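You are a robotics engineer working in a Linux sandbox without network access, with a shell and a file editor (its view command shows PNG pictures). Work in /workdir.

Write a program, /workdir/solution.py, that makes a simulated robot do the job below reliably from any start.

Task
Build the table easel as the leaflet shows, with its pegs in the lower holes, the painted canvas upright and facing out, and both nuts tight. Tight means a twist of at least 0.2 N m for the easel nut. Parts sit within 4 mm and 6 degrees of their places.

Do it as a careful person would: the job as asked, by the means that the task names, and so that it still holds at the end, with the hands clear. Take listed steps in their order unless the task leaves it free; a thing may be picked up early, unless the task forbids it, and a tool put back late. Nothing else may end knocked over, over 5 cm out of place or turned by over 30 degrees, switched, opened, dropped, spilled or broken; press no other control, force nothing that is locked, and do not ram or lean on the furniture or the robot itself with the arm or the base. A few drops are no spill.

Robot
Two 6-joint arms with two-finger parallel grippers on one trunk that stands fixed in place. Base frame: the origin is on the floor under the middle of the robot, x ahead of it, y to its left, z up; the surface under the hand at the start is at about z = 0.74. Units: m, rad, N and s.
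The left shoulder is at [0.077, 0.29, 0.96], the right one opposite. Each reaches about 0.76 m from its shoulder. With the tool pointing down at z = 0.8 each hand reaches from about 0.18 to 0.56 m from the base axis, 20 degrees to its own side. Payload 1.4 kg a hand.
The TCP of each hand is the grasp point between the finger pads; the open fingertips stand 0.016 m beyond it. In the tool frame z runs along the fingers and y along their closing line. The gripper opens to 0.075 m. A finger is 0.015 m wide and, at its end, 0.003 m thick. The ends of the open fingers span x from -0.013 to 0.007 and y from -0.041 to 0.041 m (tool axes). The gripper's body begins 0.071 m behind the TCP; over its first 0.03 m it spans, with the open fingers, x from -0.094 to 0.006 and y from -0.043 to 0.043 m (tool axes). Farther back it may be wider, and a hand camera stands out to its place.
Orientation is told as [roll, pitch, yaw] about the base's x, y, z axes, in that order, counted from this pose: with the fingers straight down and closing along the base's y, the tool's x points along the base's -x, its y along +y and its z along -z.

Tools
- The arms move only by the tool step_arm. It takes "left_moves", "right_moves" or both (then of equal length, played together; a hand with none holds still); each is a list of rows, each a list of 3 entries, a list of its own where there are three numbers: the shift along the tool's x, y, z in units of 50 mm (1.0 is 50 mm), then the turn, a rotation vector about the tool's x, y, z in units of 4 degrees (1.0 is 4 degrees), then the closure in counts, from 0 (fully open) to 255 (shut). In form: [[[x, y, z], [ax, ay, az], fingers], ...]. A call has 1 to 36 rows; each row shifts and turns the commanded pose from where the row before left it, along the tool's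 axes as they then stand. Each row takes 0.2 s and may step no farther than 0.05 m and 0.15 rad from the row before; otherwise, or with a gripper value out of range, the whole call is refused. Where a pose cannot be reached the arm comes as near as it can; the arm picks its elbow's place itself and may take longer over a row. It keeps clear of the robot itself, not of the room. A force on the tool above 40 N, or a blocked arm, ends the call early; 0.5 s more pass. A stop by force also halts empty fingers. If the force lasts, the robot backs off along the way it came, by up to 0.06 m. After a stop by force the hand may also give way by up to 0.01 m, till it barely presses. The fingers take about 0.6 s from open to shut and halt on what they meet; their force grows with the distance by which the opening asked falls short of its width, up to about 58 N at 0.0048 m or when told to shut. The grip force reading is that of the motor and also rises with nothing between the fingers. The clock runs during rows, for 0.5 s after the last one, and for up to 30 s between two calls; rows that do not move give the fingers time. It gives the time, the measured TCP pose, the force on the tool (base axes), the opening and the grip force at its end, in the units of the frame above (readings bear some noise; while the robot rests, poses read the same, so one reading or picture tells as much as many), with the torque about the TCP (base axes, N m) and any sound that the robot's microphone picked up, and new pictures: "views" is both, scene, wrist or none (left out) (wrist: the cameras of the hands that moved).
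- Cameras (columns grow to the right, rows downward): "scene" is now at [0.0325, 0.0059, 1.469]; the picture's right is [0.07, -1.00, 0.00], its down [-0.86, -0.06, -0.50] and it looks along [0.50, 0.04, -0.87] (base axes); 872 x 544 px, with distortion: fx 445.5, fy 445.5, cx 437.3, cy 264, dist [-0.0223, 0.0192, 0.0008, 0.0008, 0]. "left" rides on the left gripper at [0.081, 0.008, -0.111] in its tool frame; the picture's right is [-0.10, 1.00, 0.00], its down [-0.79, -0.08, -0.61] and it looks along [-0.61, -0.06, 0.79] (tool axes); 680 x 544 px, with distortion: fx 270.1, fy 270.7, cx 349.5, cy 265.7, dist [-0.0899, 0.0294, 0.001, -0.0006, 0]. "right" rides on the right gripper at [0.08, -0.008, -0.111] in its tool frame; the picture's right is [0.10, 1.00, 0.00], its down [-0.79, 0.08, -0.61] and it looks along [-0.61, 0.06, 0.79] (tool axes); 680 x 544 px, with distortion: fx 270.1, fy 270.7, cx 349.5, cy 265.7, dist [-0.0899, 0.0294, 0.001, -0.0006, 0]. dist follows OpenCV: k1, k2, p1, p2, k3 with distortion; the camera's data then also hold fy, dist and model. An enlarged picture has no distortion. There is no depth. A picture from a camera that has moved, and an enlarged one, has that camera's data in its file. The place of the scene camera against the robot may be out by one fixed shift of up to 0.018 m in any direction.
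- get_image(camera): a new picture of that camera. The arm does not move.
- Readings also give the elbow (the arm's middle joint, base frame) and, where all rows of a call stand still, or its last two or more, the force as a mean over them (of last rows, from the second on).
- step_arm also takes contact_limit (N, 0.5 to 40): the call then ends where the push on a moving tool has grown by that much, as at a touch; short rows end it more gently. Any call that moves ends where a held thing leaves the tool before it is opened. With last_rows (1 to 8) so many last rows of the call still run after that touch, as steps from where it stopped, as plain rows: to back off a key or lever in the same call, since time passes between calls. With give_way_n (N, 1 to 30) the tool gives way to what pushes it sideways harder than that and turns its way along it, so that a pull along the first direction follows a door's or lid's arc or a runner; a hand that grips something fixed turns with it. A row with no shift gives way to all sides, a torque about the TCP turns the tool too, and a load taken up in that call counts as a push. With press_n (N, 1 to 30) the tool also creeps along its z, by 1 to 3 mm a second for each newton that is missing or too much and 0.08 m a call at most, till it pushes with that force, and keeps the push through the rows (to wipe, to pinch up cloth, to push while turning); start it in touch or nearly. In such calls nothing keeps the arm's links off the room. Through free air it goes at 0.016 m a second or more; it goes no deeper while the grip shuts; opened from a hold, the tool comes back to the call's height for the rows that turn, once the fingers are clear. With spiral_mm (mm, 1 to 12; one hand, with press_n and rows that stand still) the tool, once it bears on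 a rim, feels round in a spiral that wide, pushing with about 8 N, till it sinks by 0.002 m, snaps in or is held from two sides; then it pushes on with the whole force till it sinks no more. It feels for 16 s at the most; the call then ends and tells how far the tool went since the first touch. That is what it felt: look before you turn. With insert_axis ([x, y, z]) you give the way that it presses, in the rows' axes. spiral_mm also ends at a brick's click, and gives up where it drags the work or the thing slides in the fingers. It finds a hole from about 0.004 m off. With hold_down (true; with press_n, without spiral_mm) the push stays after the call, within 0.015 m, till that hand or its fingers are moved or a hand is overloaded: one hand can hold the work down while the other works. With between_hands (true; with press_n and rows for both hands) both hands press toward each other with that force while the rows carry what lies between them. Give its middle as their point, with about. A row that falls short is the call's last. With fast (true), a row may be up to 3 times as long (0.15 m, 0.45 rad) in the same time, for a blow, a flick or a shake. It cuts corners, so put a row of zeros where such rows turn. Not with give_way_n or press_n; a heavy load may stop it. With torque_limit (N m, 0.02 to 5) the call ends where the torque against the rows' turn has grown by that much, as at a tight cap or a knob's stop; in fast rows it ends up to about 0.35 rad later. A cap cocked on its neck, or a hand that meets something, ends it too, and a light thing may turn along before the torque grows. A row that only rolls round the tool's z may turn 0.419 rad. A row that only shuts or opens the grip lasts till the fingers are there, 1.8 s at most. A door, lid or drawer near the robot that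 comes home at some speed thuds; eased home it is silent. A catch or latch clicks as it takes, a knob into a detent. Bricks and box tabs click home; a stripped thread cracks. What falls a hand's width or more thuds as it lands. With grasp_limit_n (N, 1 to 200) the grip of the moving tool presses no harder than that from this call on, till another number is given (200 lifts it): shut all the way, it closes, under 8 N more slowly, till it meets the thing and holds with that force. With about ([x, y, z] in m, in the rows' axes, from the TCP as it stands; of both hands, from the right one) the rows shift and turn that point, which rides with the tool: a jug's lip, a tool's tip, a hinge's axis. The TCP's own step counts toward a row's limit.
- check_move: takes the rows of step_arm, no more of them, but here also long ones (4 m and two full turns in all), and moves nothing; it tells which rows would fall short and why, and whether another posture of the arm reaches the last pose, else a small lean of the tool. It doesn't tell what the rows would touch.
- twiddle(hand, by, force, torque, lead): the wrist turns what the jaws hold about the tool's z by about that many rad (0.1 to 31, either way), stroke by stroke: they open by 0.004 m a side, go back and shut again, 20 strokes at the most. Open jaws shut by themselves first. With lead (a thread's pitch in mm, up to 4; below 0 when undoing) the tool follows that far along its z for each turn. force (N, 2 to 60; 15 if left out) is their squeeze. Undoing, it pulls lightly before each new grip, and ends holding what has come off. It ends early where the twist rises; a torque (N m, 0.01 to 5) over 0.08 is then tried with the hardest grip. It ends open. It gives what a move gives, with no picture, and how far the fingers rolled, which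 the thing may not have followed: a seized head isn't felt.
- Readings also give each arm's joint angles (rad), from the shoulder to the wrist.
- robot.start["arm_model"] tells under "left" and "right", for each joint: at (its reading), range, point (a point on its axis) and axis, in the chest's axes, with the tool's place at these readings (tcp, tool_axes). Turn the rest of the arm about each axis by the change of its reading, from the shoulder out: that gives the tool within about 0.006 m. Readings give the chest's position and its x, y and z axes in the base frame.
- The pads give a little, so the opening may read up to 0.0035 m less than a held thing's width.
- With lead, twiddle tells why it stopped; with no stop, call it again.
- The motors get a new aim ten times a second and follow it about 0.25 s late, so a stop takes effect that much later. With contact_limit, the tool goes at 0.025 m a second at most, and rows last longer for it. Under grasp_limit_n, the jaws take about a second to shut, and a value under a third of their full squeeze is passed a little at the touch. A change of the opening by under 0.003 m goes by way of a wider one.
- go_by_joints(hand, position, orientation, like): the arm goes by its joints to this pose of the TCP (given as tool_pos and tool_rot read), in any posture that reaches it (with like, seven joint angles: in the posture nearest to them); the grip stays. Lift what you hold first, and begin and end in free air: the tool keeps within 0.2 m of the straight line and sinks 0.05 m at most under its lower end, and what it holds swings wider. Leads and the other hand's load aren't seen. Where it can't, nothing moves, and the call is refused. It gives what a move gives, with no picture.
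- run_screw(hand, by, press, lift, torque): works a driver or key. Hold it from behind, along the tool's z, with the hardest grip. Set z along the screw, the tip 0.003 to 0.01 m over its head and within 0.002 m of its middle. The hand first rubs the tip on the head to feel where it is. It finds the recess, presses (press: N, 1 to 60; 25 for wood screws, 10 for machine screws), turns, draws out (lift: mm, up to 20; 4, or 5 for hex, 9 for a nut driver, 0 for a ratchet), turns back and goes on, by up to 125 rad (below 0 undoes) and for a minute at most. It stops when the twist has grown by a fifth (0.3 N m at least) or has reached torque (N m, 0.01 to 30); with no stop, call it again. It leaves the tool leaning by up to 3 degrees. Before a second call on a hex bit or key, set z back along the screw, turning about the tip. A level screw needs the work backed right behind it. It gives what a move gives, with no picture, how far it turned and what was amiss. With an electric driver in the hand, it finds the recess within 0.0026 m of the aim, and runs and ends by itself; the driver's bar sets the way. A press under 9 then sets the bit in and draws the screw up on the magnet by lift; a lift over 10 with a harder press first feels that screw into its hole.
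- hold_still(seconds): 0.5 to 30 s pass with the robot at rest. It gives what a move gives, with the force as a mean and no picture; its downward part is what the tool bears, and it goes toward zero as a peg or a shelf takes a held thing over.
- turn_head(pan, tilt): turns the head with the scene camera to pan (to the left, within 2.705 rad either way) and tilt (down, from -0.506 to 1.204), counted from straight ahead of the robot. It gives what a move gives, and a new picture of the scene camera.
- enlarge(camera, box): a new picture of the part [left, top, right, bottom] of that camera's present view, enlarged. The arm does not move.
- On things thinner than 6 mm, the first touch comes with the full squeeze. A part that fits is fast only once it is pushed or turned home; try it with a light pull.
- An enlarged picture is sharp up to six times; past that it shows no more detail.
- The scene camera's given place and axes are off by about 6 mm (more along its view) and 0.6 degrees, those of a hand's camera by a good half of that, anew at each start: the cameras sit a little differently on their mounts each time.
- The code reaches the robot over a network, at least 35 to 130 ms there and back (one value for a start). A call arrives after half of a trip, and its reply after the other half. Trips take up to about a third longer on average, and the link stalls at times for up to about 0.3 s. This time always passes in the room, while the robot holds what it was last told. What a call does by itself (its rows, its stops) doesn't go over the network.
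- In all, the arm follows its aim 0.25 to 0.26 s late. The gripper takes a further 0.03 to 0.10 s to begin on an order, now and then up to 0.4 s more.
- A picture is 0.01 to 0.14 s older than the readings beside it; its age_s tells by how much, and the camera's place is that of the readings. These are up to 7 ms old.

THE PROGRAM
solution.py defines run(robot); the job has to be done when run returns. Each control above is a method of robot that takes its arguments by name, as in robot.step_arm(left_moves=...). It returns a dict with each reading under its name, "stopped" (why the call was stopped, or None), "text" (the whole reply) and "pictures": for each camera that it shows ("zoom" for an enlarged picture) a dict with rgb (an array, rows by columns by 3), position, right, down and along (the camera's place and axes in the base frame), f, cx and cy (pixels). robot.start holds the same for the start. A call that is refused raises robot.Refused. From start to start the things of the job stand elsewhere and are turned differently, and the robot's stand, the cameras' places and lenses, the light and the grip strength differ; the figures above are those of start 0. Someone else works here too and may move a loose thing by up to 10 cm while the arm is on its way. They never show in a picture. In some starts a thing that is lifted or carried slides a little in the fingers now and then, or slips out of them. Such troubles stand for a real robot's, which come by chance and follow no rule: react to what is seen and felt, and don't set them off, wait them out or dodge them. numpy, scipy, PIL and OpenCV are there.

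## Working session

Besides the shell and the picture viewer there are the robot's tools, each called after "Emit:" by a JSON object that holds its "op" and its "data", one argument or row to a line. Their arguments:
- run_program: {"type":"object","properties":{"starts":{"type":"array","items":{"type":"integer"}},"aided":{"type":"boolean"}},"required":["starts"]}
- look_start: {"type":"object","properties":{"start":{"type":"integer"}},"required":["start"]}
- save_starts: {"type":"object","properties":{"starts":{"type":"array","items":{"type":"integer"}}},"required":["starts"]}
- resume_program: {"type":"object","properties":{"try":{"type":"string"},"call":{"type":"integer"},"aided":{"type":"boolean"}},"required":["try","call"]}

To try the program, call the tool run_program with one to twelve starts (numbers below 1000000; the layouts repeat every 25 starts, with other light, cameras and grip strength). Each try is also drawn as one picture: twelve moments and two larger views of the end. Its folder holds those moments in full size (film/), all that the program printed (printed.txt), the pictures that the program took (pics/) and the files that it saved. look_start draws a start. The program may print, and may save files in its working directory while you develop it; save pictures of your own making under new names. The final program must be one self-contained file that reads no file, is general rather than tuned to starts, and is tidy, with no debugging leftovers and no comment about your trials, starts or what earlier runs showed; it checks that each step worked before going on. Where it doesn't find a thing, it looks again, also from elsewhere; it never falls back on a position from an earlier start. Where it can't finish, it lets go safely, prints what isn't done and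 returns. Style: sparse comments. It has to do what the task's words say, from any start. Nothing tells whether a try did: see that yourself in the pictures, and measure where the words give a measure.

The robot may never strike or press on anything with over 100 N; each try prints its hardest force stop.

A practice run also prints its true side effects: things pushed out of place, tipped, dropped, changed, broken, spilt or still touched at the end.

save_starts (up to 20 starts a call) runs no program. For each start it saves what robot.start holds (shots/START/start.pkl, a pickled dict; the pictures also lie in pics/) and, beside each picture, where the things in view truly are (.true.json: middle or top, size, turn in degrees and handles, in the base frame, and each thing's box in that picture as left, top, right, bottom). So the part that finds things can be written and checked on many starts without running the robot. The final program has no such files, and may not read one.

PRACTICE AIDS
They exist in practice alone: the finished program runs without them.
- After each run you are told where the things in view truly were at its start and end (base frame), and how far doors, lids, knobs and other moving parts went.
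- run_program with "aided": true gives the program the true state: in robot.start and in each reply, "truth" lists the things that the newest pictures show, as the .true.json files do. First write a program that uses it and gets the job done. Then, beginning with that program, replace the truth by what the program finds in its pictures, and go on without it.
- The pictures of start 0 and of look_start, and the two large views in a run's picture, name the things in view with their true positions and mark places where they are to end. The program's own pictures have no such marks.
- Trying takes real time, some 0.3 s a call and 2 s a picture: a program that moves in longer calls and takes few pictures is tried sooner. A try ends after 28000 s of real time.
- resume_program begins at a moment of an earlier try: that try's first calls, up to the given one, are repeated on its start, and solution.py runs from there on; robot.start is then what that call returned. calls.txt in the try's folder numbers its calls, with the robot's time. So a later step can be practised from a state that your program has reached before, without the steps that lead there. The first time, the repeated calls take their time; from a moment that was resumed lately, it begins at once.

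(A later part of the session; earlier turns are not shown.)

```bash
cd /workdir; cat dev/arm.py; cat dev/kin.py
```

```text
import contextlib
from belief import *
from body import *
from vision import camera_pose

STIFFNESS = np.array([80, 80, 80, 10, 10, 10.])
FRICTION = np.array([4.0, 11.5, 8.5, 5.5, 5.5, 6.5]) / 1000
BACKLASH = np.array([2.4, 0.6, 0.2, 0.5, 1.2, 1.5]) / 1000
DROOP = np.array([0, 0.4, 0.5, 2, 1.3, 1.5]) / 1000
GIVE = np.array([0, 0.7, 0.6, 5, 7, 1]) / 1000
PLAY = np.diag((np.array([0.9, 0.7, 0.7, 1.0, 1.1, 1.5]) / 1000) ** 2)
LINK_MASS = np.triu(np.tile([1.47, 0.98, 0.47, 0.4, 0.75], (6, 1)), -1)
MASS = {'rail': 0.06, 'foot': 0.07, 'upright': 0.03, 'peg': 0.025, 'ledge': 0.075, 'canvas': 0.1, 'head': 0.06, 'nut': 0.04}
LEVER = np.array([0.55, 0.55, 0.45, 0.3, 0.24, 0.16])
WIDEST = 0.075


def closure(opening):
    return round(255 * (1 - min(opening, WIDEST) / WIDEST))


class Trouble(Exception):
    pass


class Refusal(Trouble):
    pass


class Overtime(Exception):
    pass


class JointError(Frame):
    """What the joints' true angles have beyond their readings."""

    def __init__(self, arm, parent):
        super().__init__(np.eye(4), parent)
        self.arm, self.q = arm, np.zeros(6)

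    def twists(self):
        _, P, A = chain(self.arm.side, self.arm.q)
        return adjoint(self.arm.base.T) @ np.vstack([np.cross(P, A).T, A.T])

    def bump(self, d):
        self.q = self.q + d
        self.arm.refresh()


class Arm:
    """Moves by true joint angles q; the commands make up for the readings' errors, friction and load."""

    def __init__(self, bench, name, start):
        self.bench, self.name, self.side = bench, name, SIDE[name]
        belief, shoulder = bench.belief, shift(0.06, 0.3 * self.side, 0.92)
        self.base = belief.add(Frame(shoulder @ pose(ry(-0.013)) @ inv(shoulder)), 0)
        self.zero = belief.add(JointError(self, self.base), 0)
        self.distrust(1)
        self.tool = belief.add(JointError(self, self.zero), PLAY)
        mount = inv(read_pose(start, name)) @ camera_pose(start['pictures'][name])
        self.camera = belief.add(Frame(mount, self.tool), spread((2.5, 2.5, 3.5), 0.25))
        self.held, self.width, self.fingers, self.command = None, 0., 0, None
        self.slack, self.lag = np.zeros(6), {1: FRICTION.copy(), -1: -FRICTION}
        self.read = read_joints(start, name)
        self.take(start)

    def distrust(self, share):
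        """Adds a share of the doubt that there is at first about the arm's mount and its joints' zeros."""
        self.bench.belief.loosen(self.base, share * spread((13, 6, 3), (0.25, 0.35, 0.1)), shift(0.06, 0.3 * self.side, 0.92))
        self.bench.belief.loosen(self.zero, share * np.diag(np.array([0.012, 0.008, 0.008, 0.05, 0.04, 0.05]) ** 2))

    def take(self, reply):
        T, q = read_pose(reply, self.name), read_joints(reply, self.name)
        here = fk(self.side, q)
        weight = np.repeat([4., 0.8], 3)
        J = jacobian(self.side, q) * weight[:, None]
        miss = np.r_[T[:3, 3] - here[:3, 3], rotvec(T[:3, :3] @ here[:3, :3].T)] * weight
        q = q + np.linalg.solve(J.T @ J + np.eye(6), J.T @ miss)
        keep = np.full(6, math.exp(-np.abs(q - self.read).max() / 0.06))
        self.bench.belief.fade(self.tool, keep, PLAY)
        self.tool.q = self.tool.q * keep
        self.slack = np.clip(self.slack - (q - self.read), -BACKLASH, BACKLASH)
        self.read, self.opening = q, reply[self.name + '_gripper_width']
        self.force, self.angles = np.array(reply[self.name + '_wrist_force']), list(reply[self.name + '_joint angles'])
        self.refresh()

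    def lagging(self):
        return np.zeros(6) if self.command is None else self.command - self.read + self.load(self.read) / STIFFNESS

    def bearing(self):
        """The joint torques with which the arm pushes on something."""
        lag = self.lagging()
        return STIFFNESS * (lag - np.clip(lag, -1.3 * FRICTION, 1.3 * FRICTION))

    def refresh(self):
        self.q = self.read + self.error(self.read + self.zero.q, self.bearing()) + self.slack
        self.tool.T = fk(self.side, self.q)

    def error(self, q, bearing=0.):
        T, P, A = chain(self.side, q)
        centres = np.array([(P[1] + P[2]) / 2, (P[2] + P[3]) / 2, P[3], P[4], apply(T, (-0.04, 0, -0.1))])
        moment = LINK_MASS @ centres - LINK_MASS.sum(1)[:, None] * P
        torque = 9.81 * (A[:, 1] * moment[:, 0] - A[:, 0] * moment[:, 1]) + self.load(q) - bearing
        return self.zero.q + self.tool.q + GIVE * torque + DROOP * np.tanh(torque / 0.05)

    def torques(self, q, force, point):
        """The joint torques of a force at a point of the tool frame."""
        T, P, A = chain(self.side, q)
        return np.cross(A, apply(T, point) - P) @ force

    def load(self, q):
        if not self.held:
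            return np.zeros(6)
        return self.torques(q, -9.81 * MASS[self.held.kind] * EZ, apply(self.held.T, self.held.shape.centre))

    @property
    def T(self):
        return self.tool.world

    def pose(self, q):
        return self.base.T @ fk(self.side, q)

    def solve(self, T, margin=0.03):
        q = ik(self.side, inv(self.base.T) @ T, margin)
        if q is not None and margin >= 0 and ((q - self.zero.q < LOW + margin) | (q - self.zero.q > HIGH - margin)).any():
            return None
        return q

    def balls(self, q=None, opening=None):
        q = self.q if q is None else q
        hand = hand_balls(self.opening if opening is None else opening)
        return np.vstack([moved(self.pose(q), hand), moved(self.base.T, link_balls(self.side, q))])

    def send(self, commands, fingers=None, **options):
        """Plays joint commands as rows, and gives the last reply."""
        self.fingers = self.fingers if fingers is None else fingers
        poses = [fk(self.side, self.command)]
        for q in commands:
            T = fk(self.side, q)
            n = int(max(np.divide(gap(poses[-1], T), (0.048, 0.145)))) + 1
            poses += [fk(self.side, self.command + (q - self.command) * k / n) for k in range(1, n + 1)]
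            self.command = q
        rows = [row_between(A, B, self.fingers) for A, B in zip(poses, poses[1:])]
        for k in range(0, len(rows), 36):
            try:
                reply = self.bench.call('step_arm', **{self.name + '_moves': rows[k:k + 36]}, **options)
            except Refusal:
                self.command = None
                raise
            if 'out of reach' in reply['text']:
                reply['stopped'] = reply['stopped'] or 'out of reach'
            if reply['stopped']:
                for arm in self.bench.arms:
                    arm.command = None
                break
        return reply

    def anchor(self, again=False):
        """Makes the command known again: where the arm stands if it is lost, else where it ought to be."""
        if self.command is None or again:
            if self.command is None:
                self.command = np.clip(self.read, LOW + 0.01, HIGH - 0.01)
            T = fk(self.side, self.command)
            with contextlib.suppress(Refusal):
                self.bench.call('go_by_joints', hand=self.name, position=T[:3, 3].tolist(), orientation=euler_of(T), like=self.angles)

    def aims(self, path):
        """The commands that lead through true joint angles, and the way that each joint last went."""
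        commands, way, at = [], np.zeros(6), self.q
        for q in path:
            turn = np.where(np.abs(q - at) > 0.0015, np.sign(q - at), 0)
            way, at = np.where(turn != 0, turn, way), np.where(turn != 0, q, at)
            lag = np.select([way > 0, way < 0], [self.lag[1], self.lag[-1]], (self.lag[1] + self.lag[-1]) / 2)
            slack = np.where(way != 0, -way * BACKLASH, self.slack)
            commands.append(np.clip(q - self.error(q) - slack + lag - self.load(q) / STIFFNESS, LOW + 0.005, HIGH - 0.005))
        return commands, way

    def follow(self, path, free=True, fingers=None, **options):
        self.anchor()
        before, start = self.read, self.q
        commands, way = self.aims(path)
        reply = self.send(commands + commands[-1:], fingers, **options)
        self.check(reply)
        if free:
            if len(path) > 12 or (np.abs(self.lagging() - way * FRICTION) > 0.005 + FRICTION * (1.4 - np.abs(way) * 0.7)).any():
                self.anchor(True)
            lag, stuck = self.lagging(), np.abs(self.read - before) < 0.3 * np.abs(path[-1] - start)
            for sign in (1, -1):
                gain = np.where((way == sign) & (np.abs(lag - sign * FRICTION) < 0.016), 0.3 + 0.4 * stuck, 0)
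                self.lag[sign] = self.lag[sign] + gain * (lag - self.lag[sign])
            self.slack = np.where((way != 0) & (np.abs(self.read - before) > 0.02), -way * BACKLASH, self.slack)
            self.refresh()

    def holding(self):
        return self.opening > self.width - 0.006

    def check(self, reply):
        if self.held and not self.holding():
            raise Trouble('the %s slipped out of the fingers' % self.held.kind)
        if reply['stopped']:
            raise Trouble('the %s arm was stopped: %s' % (self.name, reply['stopped']))
        return reply

    def travel(self, route, fingers=None):
        path = []
        for a, b in zip(route, route[1:]):
            n = int(max(np.abs(b - a) @ LEVER / 0.045, np.abs(b - a).sum() / 0.16)) + 2
            t = np.arange(1, n + 1) / n
            path += list(a + np.outer(0.6 * t + 0.2 - 0.2 * np.cos(np.pi * t), b - a))
        self.follow(path, True, fingers)

    def steps(self, goal, speed=0.06, start=None):
        """True joint angles along a straight line to the goal pose, one for each row."""
        start = self.T if start is None else start
        far, turn = gap(start, goal)
        n = int(max(far / (0.2 * speed), turn / 0.08)) + 1
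        return self.path([blend(start, goal, k / n) for k in range(1, n + 1)])

    def path(self, poses):
        path = [self.solve(T, -1) for T in poses]
        if any(q is None for q in path):
            raise Trouble('a move of the %s arm is out of reach' % self.name)
        return path

    def line(self, goal, speed=0.06, free=True):
        self.follow(self.steps(goal, speed), free)

    def settle(self, goal, mm_within, deg_within=0.8, tries=5, at=None):
        """Corrects till the point at (a pose in the tool frame) is within the limits, along its own axes, of where the goal puts it."""
        at = np.eye(4) if at is None else at
        for _ in range(tries + 1):
            miss = offset(goal @ at, self.T @ at)
            if (np.abs(miss[:3]) * 1000 <= mm_within).all() and (np.degrees(np.abs(miss[3:])) <= deg_within).all() or _ == tries:
                return miss
            self.line(goal)

    def push(self, poses, force, point, moment=np.zeros(3)):
        """Leads the tool through poses while a point of it (tool frame) pushes with a force and twists with a moment."""
        self.anchor()
        path = self.path(poses)
        more = [(self.torques(q, force, point) + chain(self.side, q)[2] @ moment) * (1 / STIFFNESS + GIVE) for q in path]
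        return self.check(self.send(np.add(self.aims(path)[0], more)))

    def rest(self):
        """The command under which the arm bears on nothing."""
        return self.read + (self.lag[1] + self.lag[-1]) / 2 - self.load(self.q) / STIFFNESS

    def grip(self, opening, force=200):
        """Opens to a width, or shuts with a force if that is 0."""
        self.anchor()
        self.send([self.rest()] * 2, closure(opening), grasp_limit_n=force)
        for _ in range(4):
            before = self.opening
            self.anchor()
            self.send([self.command])
            if abs(self.opening - before) < 0.0004:
                break
import math
import numpy as np
import cv2

DOWN = np.diag([-1., 1., -1.])
EX, EY, EZ = np.eye(3)


def rot(v):
    return cv2.Rodrigues(np.asarray(v, float).reshape(3))[0]


def rotvec(R):
    w = np.array([R[2, 1] - R[1, 2], R[0, 2] - R[2, 0], R[1, 0] - R[0, 1]]) / 2
    s, c = math.sqrt(w @ w), (R[0, 0] + R[1, 1] + R[2, 2] - 1) / 2
    if c < -0.99:
        return cv2.Rodrigues(np.ascontiguousarray(R))[0].ravel()
    return w * (math.atan2(s, c) / s if s > 1e-9 else 1.)


def rx(a):
    c, s = math.cos(a), math.sin(a)
    return np.array([[1, 0, 0], [0, c, -s], [0, s, c]])


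def ry(a):
    c, s = math.cos(a), math.sin(a)
    return np.array([[c, 0, s], [0, 1, 0], [-s, 0, c]])


def rz(a):
    c, s = math.cos(a), math.sin(a)
    return np.array([[c, -s, 0], [s, c, 0], [0, 0, 1]])


def pose(R=None, p=(0, 0, 0)):
    T = np.eye(4)
    if R is not None:
        T[:3, :3] = R
    T[:3, 3] = p
    return T


def shift(x=0., y=0., z=0.):
    return pose(None, (x, y, z))


def inv(T):
    return pose(T[:3, :3].T, -T[:3, :3].T @ T[:3, 3])


def apply(T, P):
    return np.asarray(P, float) @ T[:3, :3].T + T[:3, 3]


def unit(v):
    v = np.asarray(v, float)
    return v / np.linalg.norm(v)


def yaw_of(T):
    return math.atan2(T[1, 0], T[0, 0])


def gap(A, B):
    return np.linalg.norm(A[:3, 3] - B[:3, 3]), np.linalg.norm(rotvec(A[:3, :3].T @ B[:3, :3]))


def blend(A, B, t):
    return pose(A[:3, :3] @ rot(t * rotvec(A[:3, :3].T @ B[:3, :3])), A[:3, 3] + t * (B[:3, 3] - A[:3, 3]))


SIDE = {'left': 1, 'right': -1}
UPPER, FORE, FORE_UP, WRIST, HAND, CRANK = 0.264, 0.245, 0.06, 0.074, 0.1663, 0.044
LOW = np.array([-2.55, -1.535, -1.535, -3.106, -1.535, -2.059])
HIGH = np.array([2.55, 2.059, 1.483, -0.035, 1.535, 2.059])


def chain(side, q):
    """Tool pose, a point on each joint's axis, and the axes."""
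    R1 = rz(q[0])
    p1 = np.array([0.06, 0.3 * side, 0.92])
    p2 = p1 + R1 @ (0.02, 0, 0.04)
    R2 = R1 @ ry(q[1])
    p3 = p2 + R2[:, 2] * UPPER
    R3 = R2 @ ry(q[2])
    p4 = p3 + R3 @ (FORE, 0, FORE_UP)
    R4 = R3 @ ry(q[3])
    p5 = p4 - R4[:, 2] * WRIST
    R6 = R4 @ rx(q[4]) @ rz(q[5])
    T = pose(R6 @ DOWN, p5 - R6 @ (CRANK, 0, HAND))
    return T, np.array([p1, p2, p3, p4, p5, p5]), np.array([EZ, R1[:, 1], R1[:, 1], R1[:, 1], R4[:, 0], R6[:, 2]])


def fk(side, q):
    return chain(side, q)[0]


def jacobian(side, q):
    T, P, A = chain(side, q)
    return np.vstack([np.cross(A, T[:3, 3] - P).T, A.T])


def ik(side, T, margin=0.):
    """Elbow-up joint angles for a tool pose, or None."""
    R = T[:3, :3] @ DOWN
    w = T[:3, 3] + R @ (CRANK, 0, HAND) - (0.06, 0.3 * side, 0.96)
    q1 = math.atan2(w[1], w[0])
    M = rz(-q1) @ R
    q5 = -math.asin(max(-1., min(1., M[1, 2])))
    pitch = math.atan2(M[0, 2], M[2, 2])
    q6 = math.atan2(M[1, 0], M[1, 1])
    r = math.hypot(w[0], w[1]) - 0.02 + WRIST * math.sin(pitch)
    z = w[2] + WRIST * math.cos(pitch)
    fore = math.hypot(FORE, FORE_UP)
    c = (r * r + z * z - UPPER ** 2 - fore ** 2) / (2 * UPPER * fore)
    if abs(c) > 1 or (margin > 0 and c > math.cos(min(0.45, 6 * margin))):
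        return None
    bend = math.acos(c)
    q2 = math.atan2(r, z) - math.atan2(fore * math.sin(bend), UPPER + fore * c)
    q3 = bend - math.atan2(FORE, FORE_UP)
    q = np.array([q1, q2, q3, pitch - q2 - q3, q5, q6])
    if margin >= 0 and ((q < LOW + margin).any() or (q > HIGH - margin).any()):
        return None
    return q


def strain(side, T, least=0.05):
    """How near the ends of its joints an arm is at each of many tool poses; infinite where it has no room left."""
    R = T[:, :3, :3] @ DOWN
    x, y, z = (T[:, :3, 3] + R @ (CRANK, 0, HAND) - (0.06, 0.3 * side, 0.96)).T
    q1 = np.arctan2(y, x)
    across = np.cos(q1) * R[:, 1].T - np.sin(q1) * R[:, 0].T
    pitch = np.arctan2(np.cos(q1) * R[:, 0, 2] + np.sin(q1) * R[:, 1, 2], R[:, 2, 2])
    r, z, fore = np.hypot(x, y) - 0.02 + WRIST * np.sin(pitch), z + WRIST * np.cos(pitch), math.hypot(FORE, FORE_UP)
    bend = np.arccos(np.clip((r * r + z * z - UPPER ** 2 - fore ** 2) / (2 * UPPER * fore), -1, 1))
    q2, q3 = np.arctan2(r, z) - np.arctan2(fore * np.sin(bend), UPPER + fore * np.cos(bend)), bend - math.atan2(FORE, FORE_UP)
    q = np.c_[q1, q2, q3, pitch - q2 - q3, -np.arcsin(np.clip(across[2], -1, 1)), np.arctan2(across[0], across[1])]
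    margin = np.minimum(np.minimum(q - LOW, HIGH - q).min(1), (bend - 0.15) * 0.4)
    return np.where(margin > least, 0.06 / np.maximum(margin, least), np.inf)


def read_pose(reply, name):
    a = reply[name + '_tool_rot']
    return pose(rz(a[2]) @ ry(a[1]) @ rx(a[0]) @ DOWN, reply[name + '_tool_pos'])


def read_joints(reply, name):
    j, s = reply[name + '_joint angles'], SIDE[name]
    return np.array([-s * j[0], j[1], j[3] - np.pi / 2, j[4] - np.pi / 2, s * (j[5] - np.pi / 2), s * j[6]])


def euler_of(T):
    R = T[:3, :3] @ DOWN
    return [math.atan2(R[2, 1], R[2, 2]), -math.asin(max(-1., min(1., R[2, 0]))), math.atan2(R[1, 0], R[0, 0])]


def row_between(A, B, fingers):
    D = inv(A) @ B
    return [(D[:3, 3] / 0.05).tolist(), (rotvec(D[:3, :3]) / math.radians(4)).tolist(), int(fingers)]
```

```bash
cd /workdir/runs; r(){ awk -v a=$2 -v b=$3 '/^--- /{p=($2>=a&&$2<=b)}p' 042_start$1/replies.txt | grep -E "^---|$4_joint|$4_tool|reach|short|stopped|lean" | cut -c1-260; }; r 108 696 699 right; echo; r 122 588 597 right; r 122 848 852 right; sed -n '/^792 /,/^854 /p' 042_start122/log.txt | cut -c1-160; sed -n '/MARK done ledge/,/^597 /p' 042_start111/log.txt | cut -c1-160
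```

```text
--- 696 step_arm
right_tool_pos: [0.4779, 0.0494, 1.0274]
right_tool_rot: [-0.23, -0.728, 1.668]
right_joint angles: [0.611, 0.695, 0.0, 0.815, 1.014, 1.1, -0.819]
--- 697 step_arm
right_tool_pos: [0.4555, 0.0676, 1.0263]
right_tool_rot: [-0.171, -0.993, 0.11]
right_joint angles: [0.941, 0.648, 0.0, 1.005, 0.813, 2.381, 0.625]
right hand out of reach, approached as far as the arm can: row 13 (row 13: the arm would meet the other arm; short by 0.002 m and 0.052 rad)
--- 698 step_arm
right_tool_pos: [0.4558, 0.0677, 1.0265]
right_tool_rot: [-0.173, -0.991, 0.107]
right_joint angles: [0.941, 0.654, 0.0, 0.993, 0.826, 2.382, 0.63]
--- 699 step_arm
right_tool_pos: [0.4558, 0.0677, 1.0265]
right_tool_rot: [-0.173, -0.991, 0.107]
right_joint angles: [0.941, 0.654, 0.0, 0.993, 0.826, 2.382, 0.63]

--- 588 step_arm
right_tool_pos: [0.4609, 0.0041, 1.0166]
right_tool_rot: [-0.164, -0.867, -0.031]
right_joint angles: [0.831, 0.59, 0.0, 1.058, 0.974, 2.316, 0.731]
--- 589 step_arm
right_tool_pos: [0.4609, 0.0041, 1.0166]
right_tool_rot: [-0.164, -0.867, -0.031]
right_joint angles: [0.831, 0.59, 0.0, 1.058, 0.974, 2.316, 0.731]
--- 590 step_arm
right_tool_pos: [0.4449, 0.0108, 1.0292]
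right_tool_rot: [-0.159, -0.862, -0.031]
right_joint angles: [0.866, 0.583, 0.0, 1.011, 1.056, 2.325, 0.771]
right hand out of reach, approached as far as the arm can: row 3 (row 3: the arm would meet the other arm; short by 0.009 m and 0.0 rad)
--- 591 go_by_joints
right_tool_pos: [0.4449, 0.0109, 1.0294]
right_tool_rot: [-0.159, -0.864, -0.031]
right_joint angles: [0.866, 0.583, 0.0, 1.011, 1.056, 2.325, 0.771]
--- 592 step_arm
right_tool_pos: [0.4449, 0.011, 1.0295]
right_tool_rot: [-0.159, -0.864, -0.031]
right_joint angles: [0.866, 0.583, 0.0, 1.011, 1.056, 2.325, 0.771]
--- 593 step_arm
right_tool_pos: [0.4449, 0.011, 1.0296]
right_tool_rot: [-0.159, -0.864, -0.031]
right_joint angles: [0.866, 0.583, 0.0, 1.009, 1.056, 2.325, 0.771]
--- 594 step_arm
right_tool_pos: [0.4446, 0.0111, 1.03]
right_tool_rot: [-0.157, -0.864, -0.031]
right_joint angles: [0.866, 0.583, 0.0, 1.009, 1.056, 2.327, 0.771]
--- 595 step_arm
right_tool_pos: [0.4446, 0.0107, 1.0334]
right_tool_rot: [-0.157, -0.871, -0.033]
right_joint angles: [0.867, 0.578, 0.0, 1.005, 1.059, 2.332, 0.771]
--- 596 step_arm
right_tool_pos: [0.4446, 0.0107, 1.0335]
right_tool_rot: [-0.157, -0.871, -0.033]
right_joint angles: [0.867, 0.578, 0.0, 1.005, 1.059, 2.332, 0.771]
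--- 597 step_arm
right_tool_pos: [0.425, 0.017, 1.057]
right_tool_rot: [-0.146, -0.888, -0.042]
right_joint angles: [0.915, 0.569, 0.0, 0.927, 1.168, 2.363, 0.824]
right hand out of reach, approached as far as the arm can: row 3 (row 3: the arm would meet the other arm; short by 0.005 m and 0.017 rad)
--- 848 step_arm
right_tool_pos: [0.3632, -0.0324, 1.0181]
right_tool_rot: [-0.029, -0.618, 1.845]
right_joint angles: [0.585, 0.351, 0.0, 1.288, 1.255, 0.998, -1.178]
--- 849 step_arm
right_tool_pos: [0.3635, -0.0331, 1.0174]
right_tool_rot: [-0.03, -0.616, 1.846]
right_joint angles: [0.583, 0.351, 0.0, 1.292, 1.255, 0.998, -1.182]
--- 850 step_arm
right_tool_pos: [0.3426, -0.0154, 1.015]
right_tool_rot: [-0.155, -0.836, 0.084]
right_joint angles: [1.014, 0.199, 0.0, 1.588, 0.911, 2.32, 0.824]
right hand out of reach, approached as far as the arm can: row 15 (row 15: the arm would meet the other arm; short by 0.002 m and 0.07 rad)
--- 851 go_by_joints
right_tool_pos: [0.3423, -0.0151, 1.015]
right_tool_rot: [-0.155, -0.836, 0.084]
right_joint angles: [1.016, 0.199, 0.0, 1.588, 0.911, 2.32, 0.824]
--- 852 go_by_joints
right_tool_pos: [0.3426, -0.0157, 1.0157]
right_tool_rot: [-0.154, -0.837, 0.08]
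right_joint angles: [1.014, 0.199, 0.0, 1.587, 0.913, 2.32, 0.824]
792 1302s MARK done nut 11:27:24 cpu 90 rss 227
792 1302s fetch nut right 1.449 7 [-0.0102 -0.0059  0.0188] [ 0.509   0.2939 -0.809 ]
803 1326s take nut [-0.7 0.3 -0.9|-0.1 0.1 -0.0]
805 1327s width 0.0244 0.0257
808 1329s feel 3 [-3.0 0.2 -1.7|0.1 9.2 -0.4]
808 1329s MARK holds nut 11:27:56 cpu 91 rss 227
811 1338s feel 0.5 [0.1 0.0 -0.1|0.0 0.2 -0.1]
812 1338s vantage 1.287 0.9482 45
815 1348s MARK over nut 11:28:28 cpu 93 rss 227
819 1350s seen [-0.3 4.2 15.0|0.2 -0.4 -0.6] 0
824 1353s seen [0.9 2.0 11.6|-0.2 -0.2 -0.3] 0
829 1356s seen [-0.7 1.0 11.4|-0.1 0.0 -0.3] 0
833 1357s seen [-0.5 0.1 12.2|0.0 -0.1 -0.4] 0
837 1362s shove 6.1 1.5 0 [-1.3 -0.1 6.9|0.1 0.0 -0.1] [-2.3 -1.5 -0.1]
841 1367s height [-62.2505   4.1171  27.3078] [0.8365 1.006  8.6293] 3 0
841 1367s pulled 0.0045 [0.8 1.1 7.0|0.1 0.9 -108.0] [-0.4 -2.1 -2.9]
847 1373s seen [-0.3 0.6 9.3|0.3 0.4 -0.4] 0
849 1376s shove 6.1 1.5 0 [-0.8 0.8 8.4|0.3 0.3 -0.2] [ 0.7 -0.1  4.5]
850 1380s TROUBLE the right arm was stopped: out of reach
850 1380s MARK trouble 11:29:55 cpu 96 rss 227
854 1384s TROUBLE row 1 steps farther than a row can; nothing moved
496 775s MARK done ledge 11:13:07 cpu 65 rss 227
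509 808s take canvas [1.1 2.2 0.9|-0.3 -0.0 0.1]
510 810s drawn right 36 [1.6 -60.2 -0.0|0.0 0.0 -13.7] [2.8 6.8 0.8|-1.4 0.3 -0.1]
514 814s board [5.4 -66.6 -0.0|0.0 -0.0 -12.4]
522 823s found [] missing ['nut']
529 843s take canvas [0.4 -0.0 -0.4|0.1 -0.3 -0.2]
530 846s drawn right 29 [-1.5 44.2 -0.0|0.0 0.0 -8.0] [-2.9 -7.4 -2.2|1.4 -0.5 -0.4]
534 850s board [11.8 -15.7 -0.0|0.0 -0.0 -22.3]
543 863s found [] missing ['nut']
543 863s fetch meeting right 7.58 inf [0.2605 0.1505 0.8603]
558 890s take canvas [-1.0 -0.4 -0.6|-0.0 -0.0 -0.1]
560 892s width 0.0144 0.014
561 896s leant 7 3.5 0.5 0.014 [-4.5 -3.6 -1.3|0.6 -0.6 -0.5]
564 900s width 0.0134 0.014
565 900s feel 0.5 [-1.4 0.4 1.7|0.6 1.7 0.7]
569 917s feel 0.5 [0.2 0.3 -0.9|-0.1 5.1 -0.2]
584 940s take canvas [-0.2 0.2 -0.8|-0.0 -0.2 -0.1]
586 942s width 0.013 0.014
591 946s feel 3 [6.2 0.0 9.6|0.1 -8.3 0.2]
594 959s MARK holds canvas 11:17:05 cpu 82 rss 284
594 959s TROUBLE a move of the left arm is out of reach
594 959s MARK trouble 11:17:05 cpu 82 rss 284
597 961s relocate True [0.5085 0.1103 0.7401] 0.4403
```

```bash
cd /workdir/runs; r(){ awk -v a=$2 -v b=$3 '/^--- /{p=($2>=a&&$2<=b)}p' 042_start$1/replies.txt | grep -E "^---|$4_joint|reach|short|stopped|lean" | cut -c1-200; }; r 104 842 846 left; echo ==102;  sed -n '/MARK done head/,$p' 042_start102/log.txt | grep -E "fetch|twirl|shove|height|pulled|TROUBLE|relocate F|MARK (st|rec)|vant" | cut -c1-150 | head -60; echo ==113 120;  for s in 113 120; do sed -n '/MARK done head/,$p' 042_start$s/log.txt | grep -E "fetch|twirl|shove|pulled|TROUBLE|relocate F|MARK (st|rec|seat|done)|vant" | cut -c1-150; done
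```

```text
--- 842 step_arm
left_joint angles: [0.452, 0.506, 0.0, 1.061, 1.196, 1.796, 1.185]
--- 843 step_arm
left_joint angles: [0.302, 0.798, 0.0, 0.613, 1.443, 1.009, -1.773]
--- 844 step_arm
left_joint angles: [0.295, 0.878, 0.0, 0.468, 1.417, 1.005, -1.808]
==102
838 1258s fetch nut left 1.374 18 [-0.0059  0.0102  0.0188] [ 0.2939 -0.509  -0.809 ]
857 1301s vantage 6.445 1.302 11
873 1324s shove 6.1 1.5 0 [0.7 0.5 6.8|0.0 -0.2 0.1] [0.8 0.8 3.2]
878 1328s height [59.0319  0.3911 24.2479] [ 0.156  -0.2678  9.7969] 3 0
878 1328s pulled 0.0045 [0.2 -0.3 8.0|-0.4 0.5 -108.9] [-3.7 -0.5 -2.2]
915 1360s shove 6.1 1.5 0 [0.3 1.8 7.7|0.3 -0.3 0.0] [0.7 0.1 4.5]
920 1365s height [59.1237  0.2257 23.3143] [ 0.1098 -0.4248  8.807 ] 3 0
920 1365s pulled 0.0045 [0.1 -0.4 8.2|-0.3 0.9 -112.8] [-0.3 -0.3 -2. ]
957 1397s shove 6.1 1.5 0 [-0.8 1.2 7.4|0.2 0.1 0.0] [ 1.1 -0.4  4. ]
962 1402s height [59.1461  0.4349 23.6874] [ 0.1868 -0.2768  9.0102] 3 0
962 1402s pulled 0.0045 [0.2 -0.3 7.8|-0.1 0.9 -112.6] [-2.5  0.9 -2.7]
1000 1435s shove 6.1 1.5 0 [0.4 1.7 8.0|0.4 -0.4 -0.0] [-0.6  1.1  2.6]
1005 1440s height [58.8861  0.571  24.2897] [0.1574 0.2287 9.5283] 3 0
1005 1440s pulled 0.0045 [0.2 0.2 8.1|-0.3 0.8 -111.1] [-3.1  0.1 -3.2]
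1033 1465s shove 6.1 1.5 0 [-0.7 2.3 8.8|0.5 -0.1 0.0] [1.1 0.2 5.5]
1038 1470s height [59.3418  0.7116 26.5794] [ 0.5509  0.451  11.7355] 3 0
1038 1470s pulled 0.0045 [0.6 0.5 11.6|-0.1 1.0 -111.5] [-2.3  0.7 -4.3]
1078 1501s shove 6.1 1.5 0 [0.0 0.2 7.2|0.0 0.0 -0.0] [ 1.3 -0.6  2.5]
1087 1506s height [57.3613 -3.6553 23.3173] [-1.2724 -3.9923  8.4937] 2 1
1087 1506s pulled 0.0045 [-1.3 -4.0 7.9|0.4 0.9 -111.9] [-2.7 -0.5 -3.2]
1103 1524s shove 6.1 1.5 0 [-0.5 1.5 8.7|0.2 0.0 -0.1] [-0.9  1.   2.2]
1112 1529s height [57.8325 -2.4375 23.9275] [-0.8385 -2.7645  9.1013] 2 1
1112 1529s pulled 0.0045 [-0.8 -2.8 9.7|0.2 0.9 -111.9] [-0.2 -1.4 -2.5]
1139 1555s shove 6.1 1.5 0 [-0.3 0.0 7.2|0.1 -0.0 -0.0] [ 0.2 -0.8  0.7]
1148 1560s height [58.5717 -0.6959 25.4576] [-0.1607 -0.9584 10.5986] 2 1
1148 1560s pulled 0.0045 [-0.2 -1.0 10.8|-0.1 0.4 -111.8] [-1.8 -1.  -4.1]
1176 1584s shove 6.1 1.5 0 [-0.1 0.0 8.0|0.1 -0.0 -0.2] [0.3 0.4 0.9]
1185 1588s height [58.3645 -2.1    23.9303] [-0.3269 -2.3655  9.0575] 2 1
1185 1588s pulled 0.0045 [-0.3 -2.4 9.3|-0.0 0.9 -111.1] [-2.5 -1.8 -2.5]
1203 1606s shove 6.1 1.5 0 [0.0 0.7 8.2|0.2 -0.2 -0.0] [-1.9  1.5  1.3]
1209 1612s relocate False [0.4231 0.0586 0.7399] 0.486
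1212 1612s height [58.28   -1.2645 25.2412] [-0.4433 -1.5233 10.3563] 2 1
1212 1612s pulled 0.0045 [-0.4 -1.5 10.0|-0.2 0.5 -111.0] [-0.5 -0.5 -3.2]
1253 1646s shove 6.1 1.5 0 [-0.3 2.0 7.1|0.6 0.2 0.0] [ 2.3 -0.8  0.9]
1259 1651s relocate False [0.419  0.0625 0.7379] 0.5114
1262 1651s height [58.7719 -0.6672 23.604 ] [ 0.029  -0.9036  8.7093] 2 1
1262 1651s pulled 0.0045 [0.0 -0.9 10.0|-0.1 1.4 -112.1] [ 1.1 -2.3 -4.3]
1264 1658s TROUBLE the nut does not take the thread
1267 1661s shove 26 -0.5 0 [0.7 3.7 23.7|0.7 0.4 0.0] [-0.6 -0.9 -4.1]
1271 1674s relocate False [0.4192 0.062  0.738 ] 0.5244
1271 1674s MARK recovered 11:46:11 cpu 139 rss 285
1275 1676s vantage 6.044 1.223 7
1324 1719s shove 6.1 1.5 0 [1.0 1.3 10.5|0.4 -0.5 -0.2] [-1.  -0.2  5.2]
1329 1728s relocate False [0.4198 0.0627 0.7374] 0.5372
1331 1728s height [ 94.967  -37.662   33.8565] [ 37.3636 -36.717   19.0296] 0 3
1331 1728s pulled 0.0045 [37.4 -36.7 19.0|8.1 -15.1 -142.1] [-2.  -0.8 -2.1]
1338 1737s relocate False [0.4198 0.0627 0.7374] 0.5372
1359 1753s shove 6.1 1.5 0 [-2.6 3.7 2.1|0.7 0.7 0.2] [-1.9  1.  -0.5]
1383 1771s shove 6.1 1.5 0 [-3.7 6.3 0.7|1.1 0.9 0.3] [-2.8  1.  -1.4]
1393 1780s shove 6.1 1.5 0 [-2.2 5.7 -2.0|1.4 1.1 0.2] [-2.7  1.3 -1.4]
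1410 1793s shove 6.1 1.5 0 [-2.1 0.1 0.3|0.4 1.0 -0.1] [-0.4  0.4 -0.3]
1427 1806s shove 6.1 1.5 0 [-2.1 4.2 1.9|0.8 0.7 0.2] [ 1.3 -0.8  0. ]
1430 1807s relocate False [0.4395 0.0939 0.7375] 0.5419
1435 1812s shove 6.1 1.5 0 [-1.3 4.3 -1.1|1.0 0.9 0.3] [-2.7  0.8 -0.2]
1442 1816s relocate False [0.4398 0.1006 0.7375] 0.5579
1459 1830s shove 6.1 1.5 0 [-2.8 -0.2 4.1|0.0 0.8 -0.3] [ 0.6 -0.7  0.7]
1459 1830s TROUBLE a move of the left arm is out of reach
1462 1834s shove 26 -0.5 0 [1.3 -2.3 31.6|-0.9 -0.5 -0.0] [ 0.   0.1 -1.6]
1466 1845s relocate False [0.4389 0.091  0.7375] 0.5322
==113 120
621 1020s MARK done head 11:19:26 cpu 122 rss 277
621 1020s fetch nut left 1.274 9 [-0.0084 -0.0084  0.0188] [ 0.4156  0.4156 -0.809 ]
638 1056s vantage 2.677 1.353 10
658 1081s shove 6.1 1.5 0 [0.1 0.3 6.3|-0.1 0.0 0.0] [-1.1  0.3 -0.2]
671 1089s pulled 0.007 [0.1 -0.3 10.5|-0.3 0.2 -141.4] [-2.3 -0.4 -4.7]
681 1102s shove 6.1 1.5 0 [-1.2 0.7 7.3|0.2 0.0 -0.1] [-3.2  1.7  0.3]
686 1108s pulled 0.0045 [2.0 2.3 7.1|-1.1 -0.4 -141.8] [-2.4 -0.8 -3.4]
689 1112s MARK started 11:22:25 cpu 129 rss 277
689 1112s twirl left 2.468 [-0.2079  0.     -0.9781]
833 1370s MARK seated 11:30:01 cpu 134 rss 277
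891 1441s MARK done nut 11:32:34 cpu 135 rss 277
903 1463s fetch nut right 1.734 40 [-0.0128  0.0034  0.0178] [ 0.671  -0.1798 -0.7193]
923 1499s vantage 7.231 0.9232 42
944 1522s shove 6.1 1.5 0 [-0.1 -0.5 6.7|0.1 -0.0 -0.2] [0.8 0.8 2.6]
948 1526s pulled 0.0045 [0.8 -0.5 6.1|-0.4 0.3 -80.6] [-2.4 -6.2 -4.1]
962 1540s shove 6.1 1.5 0 [0.0 -0.3 6.2|-0.1 -0.0 -0.1] [-3.3 -3.9 -1.2]
969 1546s pulled 0.007 [0.1 -0.3 6.7|-0.1 0.8 -81.0] [ 1.4  1.1 -3.2]
972 1550s MARK started 11:36:02 cpu 142 rss 277
972 1550s twirl left 3.3 [ 0.  0. -1.]
1074 1779s MARK seated 11:42:41 cpu 148 rss 277
1120 1840s MARK done nut 11:44:31 cpu 149 rss 277
573 922s MARK done head 11:17:06 cpu 91 rss 227
573 922s fetch nut right 2.026 25 [-0.0123 -0.0071  0.0168] [ 0.6634  0.383  -0.6428]
591 960s vantage 7.11 1.051 45
607 981s shove 6.1 1.5 0 [-0.3 -0.8 5.7|-0.3 0.2 -0.0] [-3.  -1.9 -1.6]
611 984s pulled 0.0045 [0.2 -0.2 6.1|-0.6 0.5 -31.1] [-0.5 -2.4 -4.9]
614 987s MARK started 11:18:45 cpu 95 rss 227
614 987s twirl left 2.119 [-0.4067  0.     -0.9135]
783 1254s MARK seated 11:25:44 cpu 100 rss 227
829 1310s MARK done nut 11:27:44 cpu 101 rss 227
841 1330s fetch nut right 1.396 4 [-0.0114 -0.0031  0.0188] [ 0.5678  0.1521 -0.809 ]
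855 1356s vantage 5.994 0.9563 39
877 1379s shove 6.1 1.5 0 [-0.5 0.2 5.9|-0.1 0.1 0.2] [-0.9 -0.4 -2.1]
881 1383s pulled 0.0045 [0.4 2.4 5.8|-0.5 0.1 -101.6] [ 1.   0.7 -1.6]
884 1387s MARK started 11:29:57 cpu 107 rss 285
884 1387s twirl left 3.3 [-0.1045  0.     -0.9945]
983 1599s MARK seated 11:36:26 cpu 111 rss 285
1026 1653s MARK done nut 11:38:13 cpu 112 rss 285
```

```bash
cd /workdir/runs; echo ==106; sed -n '/MARK done ledge/,/^790 /p' 042_start106/log.txt | grep -vE "MARK (over|holds)" | cut -c1-140 | head -70; echo ==116; sed -n '/^2[0-9][0-9] /p;/^300 /p' 042_start116/log.txt | sed -n '/holds peg/,$p' | cut -c1-140
```

```text
==106
580 939s MARK done ledge 11:25:51 cpu 77 rss 277
592 974s take canvas [0.1 0.5 0.9|-0.1 0.0 -0.0]
593 977s drawn right 29 [-1.6 -60.2 0.0|0.0 0.0 13.7] [-2.0 2.2 1.5|-0.6 -0.2 0.7]
597 981s board [-6.1 -62.6 -0.0|0.0 -0.0 11.7]
617 1015s take canvas [0.3 1.1 0.8|-0.2 0.0 0.1]
618 1018s drawn right 15 [1.6 32.1 0.0|0.0 0.0 5.8] [2.3 -8.6 -5.6|1.9 0.2 0.1]
621 1021s board [-8.6 -26.0 0.0|0.0 0.0 19.2]
630 1033s fetch canvas right 2.794 9 [-0.0066 -0.0005  0.1194] [ 0.5     0.1801 -0.8471]
639 1053s take canvas [-0.3 0.8 -0.6|-0.2 -0.1 0.0]
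642 1055s width 0.0176 0.014
643 1060s leant 12 7.7 0 0.0146 [6.9 3.0 9.8|-0.3 0.5 0.0]
646 1064s width 0.0132 0.014
647 1064s feel 0.5 [0.9 0.1 1.0|0.7 1.7 -0.6]
650 1074s feel 0.5 [0.6 -0.1 -0.4|-0.1 0.4 0.1]
651 1074s vantage 5.01 0.8421 23
659 1088s seen [-0.1 -6.2 15.0|-0.2 0.0 -0.3] 0
663 1093s shove 0 1 0 [1.4 -0.8 2.5|0.0 -0.1 -0.0] [ 2.2  1.8 -0.2]
664 1094s shove 0 1 0 [0.9 0.2 1.3|0.0 -0.1 0.1] [ 0.8 -0.2 -0.1]
665 1098s shove 0 2 1 [-0.5 -1.9 -1.1|-0.4 -0.1 0.1] [-2.1 -1.3 -0.3]
666 1099s shove 0 0 0 [-0.1 -1.6 -0.1|-0.4 0.1 0.1] [-2.8 -2.2 -1.5]
671 1104s lost right None
671 1104s placed [-0.1 -1.6 -0.1|-0.4 0.1 0.1]
671 1104s MARK done canvas 11:30:02 cpu 97 rss 277
671 1104s drag head left 11 [ 0.7078 -0.3464 -0.6157] [0.723  0.1703 0.7685] [0.7774 0.3423 0.7685]
689 1147s dragged [ 1.2725 -0.3285  0.4397] [ 2.7 -1.2  4. ]
695 1153s lies [-6.3 -26.4 -1.8|-1.6 2.6 -20.4]
704 1167s found [('nut', array([ 0.4318, -0.2281,  0.7538])), ('nut', array([ 0.5107, -0.1425,  0.7474]))] missing []
704 1167s MARK aside 11:32:03 cpu 105 rss 277
704 1167s drag head left 3 [ 0.5857  0.3236 -0.7431] [0.6973 0.4583 0.7748] [0.6626 0.4384 0.7748]
717 1191s dragged [ -7.4401  -2.3276 -16.8481] [-0.4 -1.1  0. ]
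723 1197s lies [-8.3 -19.9 -0.3|-4.4 1.7 -8.5]
732 1208s MARK aside 11:33:56 cpu 107 rss 277
732 1208s drag head left 3 [ 0.5862  0.3227 -0.7431] [0.6933 0.4563 0.7742] [0.6586 0.4364 0.7742]
746 1235s dragged [-3.2005 -0.0055 -7.5243] [0.1 0.1 1.8]
761 1251s found [('head', array([0.7381, 0.4013, 0.7484]))] missing []
761 1251s MARK aside 11:35:56 cpu 113 rss 277
761 1251s aside head left 4.615 0 [0.4426 0.4636 0.7426] 2.28
770 1272s take head [-0.7 0.0 0.7|-0.1 -0.1 0.2]
772 1274s width 0.0434 0.044
775 1277s feel 0.5 [-1.0 -0.0 -0.4|-0.0 0.1 0.4]
778 1286s feel 0.5 [0.2 -0.0 -0.3|0.0 0.0 0.1]
784 1292s down [0.6 -2.6 0.2|-0.4 -0.1 0.1]
788 1295s MARK aside 11:37:52 cpu 116 rss 277
788 1295s fetch head left 1.038 6 [-0.0304 -0.008   0.0234] [ 0.5    0.    -0.866]
796 1312s take head [1.1 0.9 -0.7|0.0 -0.1 0.0]
798 1313s width 0.0432 0.044
800 1315s feel 0.5 [0.8 0.1 0.2|-0.2 -0.3 -0.1]
803 1324s feel 0.5 [-0.5 -0.1 0.1|0.1 1.0 -0.0]
804 1324s vantage 81.25 6.409 9
811 1336s seen [-0.1 0.4 22.8|0.1 0.4 0.6] 0
815 1341s settle [0.2 -0.0 24.4|-0.1 0.1 -0.0]
816 1342s peck [2.9 -0.9 21.0|-0.1 -1.0 0.0]
817 1346s shove 15.2 1.2 0.7 [1.7 0.3 21.2|-0.2 -0.5 -0.2] [-1.9  3.3  0.1]
823 1352s settle [0.8 0.2 21.5|0.2 -0.0 0.1]
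824 1354s peck [2.3 -1.1 21.5|-0.4 -0.7 0.1]
825 1358s shove 15.2 1.2 0.7 [3.3 1.3 20.5|0.1 -1.1 0.2] [-0.7  2.2  0.3]
830 1363s settle [-0.2 -0.6 25.5|-0.2 -0.1 0.0]
831 1364s peck [0.6 -2.1 20.9|-0.5 -0.8 0.0]
832 1368s shove 15.2 1.2 0.7 [0.7 -1.5 20.8|-0.1 -0.7 -0.1] [-1.9  2.5 -0.5]
835 1369s seen [-0.6 -0.9 22.5|0.6 -0.1 0.2] 0
840 1375s settle [0.6 -2.9 26.5|-0.4 -0.2 -0.1]
841 1377s peck [3.1 -3.5 20.4|-0.6 -0.8 -0.1]
842 1380s shove 15.2 1.2 0.7 [1.8 -0.0 21.0|-0.3 -0.8 -0.0] [-2.2  2.1 -0.3]
847 1386s settle [1.2 1.0 24.1|-0.0 -0.0 0.0]
848 1387s peck [3.6 -1.0 20.6|-0.4 -0.9 0.1]
849 1391s shove 15.2 1.2 0.7 [2.8 1.5 20.7|-0.1 -0.9 0.1] [-2.3  2.2 -0.8]
855 1397s settle [-0.8 0.2 24.5|0.0 -0.0 0.1]
856 1398s peck [0.5 -2.1 20.4|-0.5 -1.1 0.3]
857 1402s shove 15.2 1.2 0.7 [1.6 -2.0 20.7|-0.3 -0.7 -0.0] [-1.4  2.1  0. ]
860 1403s seen [0.9 -0.8 22.5|0.4 0.0 0.4] 0
==116
223 399s MARK holds peg 11:03:50 cpu 39 rss 227
226 407s feel 0.5 [-0.3 0.0 0.4|-0.0 0.1 -0.1]
227 407s steady left 0.622 [-0.0067  0.0724  0.0321] [ 0.3536 -0.6124 -0.7071]
235 424s presses [-1.3 -1.1 -1.8|0.3 0.1 0.0] [-2.4  1.7 11.6] 0.0044
235 424s MARK over peg 11:04:29 cpu 39 rss 227
237 426s seen [1.6 0.4 13.9|0.1 1.5 0.4] 0
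240 428s seen [-1.5 -2.3 11.7|-0.1 2.1 -0.3] 0
243 430s seen [0.5 0.2 13.9|0.2 1.2 0.3] 0
246 433s seen [0.6 0.5 14.8|0.2 0.6 0.0] 0
247 434s settle [0.3 0.1 16.2|-0.0 0.2 -0.1]
248 435s peck [-0.7 -0.6 7.1|-0.2 -0.1 -0.1]
249 435s seen [0.1 -0.4 5.4|-0.3 1.7 -0.1] 0
250 437s shove -1 0.5 0 [3.2 2.0 0.3|-0.1 -0.5 0.3] [-1.2 -1.1  0. ]
251 437s seen [3.6 2.0 -0.4|-0.2 0.7 0.3] 0
251 437s TROUBLE the peg does not go home
251 437s MARK trouble 11:04:58 cpu 41 rss 227
254 441s shove 32 -0.5 0 [0.7 -1.1 34.9|-0.5 -0.3 0.1] [ 1.5  0.8 -1. ]
261 456s relocate True [ 0.4284 -0.0092  0.7402] 0.1778
261 456s MARK recovered 11:05:26 cpu 41 rss 227
263 458s feel 0.5 [-0.0 0.0 0.1|0.0 0.1 -0.0]
264 458s steady left 0.6221 [-0.0067  0.0724  0.0321] [ 0.3536 -0.6124 -0.7071]
272 475s presses [-2.3 -0.7 -1.2|0.1 -0.3 0.1] [-1.4 -0.1 11.3] 0.0044
272 475s MARK over peg 11:05:52 cpu 42 rss 227
274 476s seen [0.6 0.4 16.0|0.2 -0.2 -0.2] 1
275 476s relocate True [ 0.4287 -0.0093  0.7399] 0.1768
280 480s seen [1.0 0.1 12.9|0.1 1.4 0.2] 0
283 483s seen [0.7 0.9 16.4|0.1 -0.0 0.1] 1
284 483s relocate True [ 0.4287 -0.0094  0.7401] 0.1773
286 485s settle [-0.1 0.1 16.0|0.1 0.1 -0.0]
287 486s peck [1.4 0.9 7.0|-0.2 -0.1 -0.0]
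288 486s seen [1.4 0.9 7.0|-0.2 -0.1 -0.1] 1
289 486s relocate True [ 0.4287 -0.0094  0.7402] 0.1772
291 488s shove -1 0.5 0 [0.9 0.2 -1.4|0.1 -0.1 0.1] [-2.2 -1.6  0.2]
292 488s seen [0.9 0.2 -1.4|0.1 -0.1 0.1] 1
293 488s relocate True [ 0.4288 -0.0094  0.7403] 0.1766
295 490s shove 0 0 0 [-0.2 -1.0 -0.1|0.1 0.1 -0.0] [ 1.6  0.3 -1.9]
300 494s TROUBLE the peg has not stayed in its place
300 494s MARK trouble 11:06:43 cpu 45 rss 227
```

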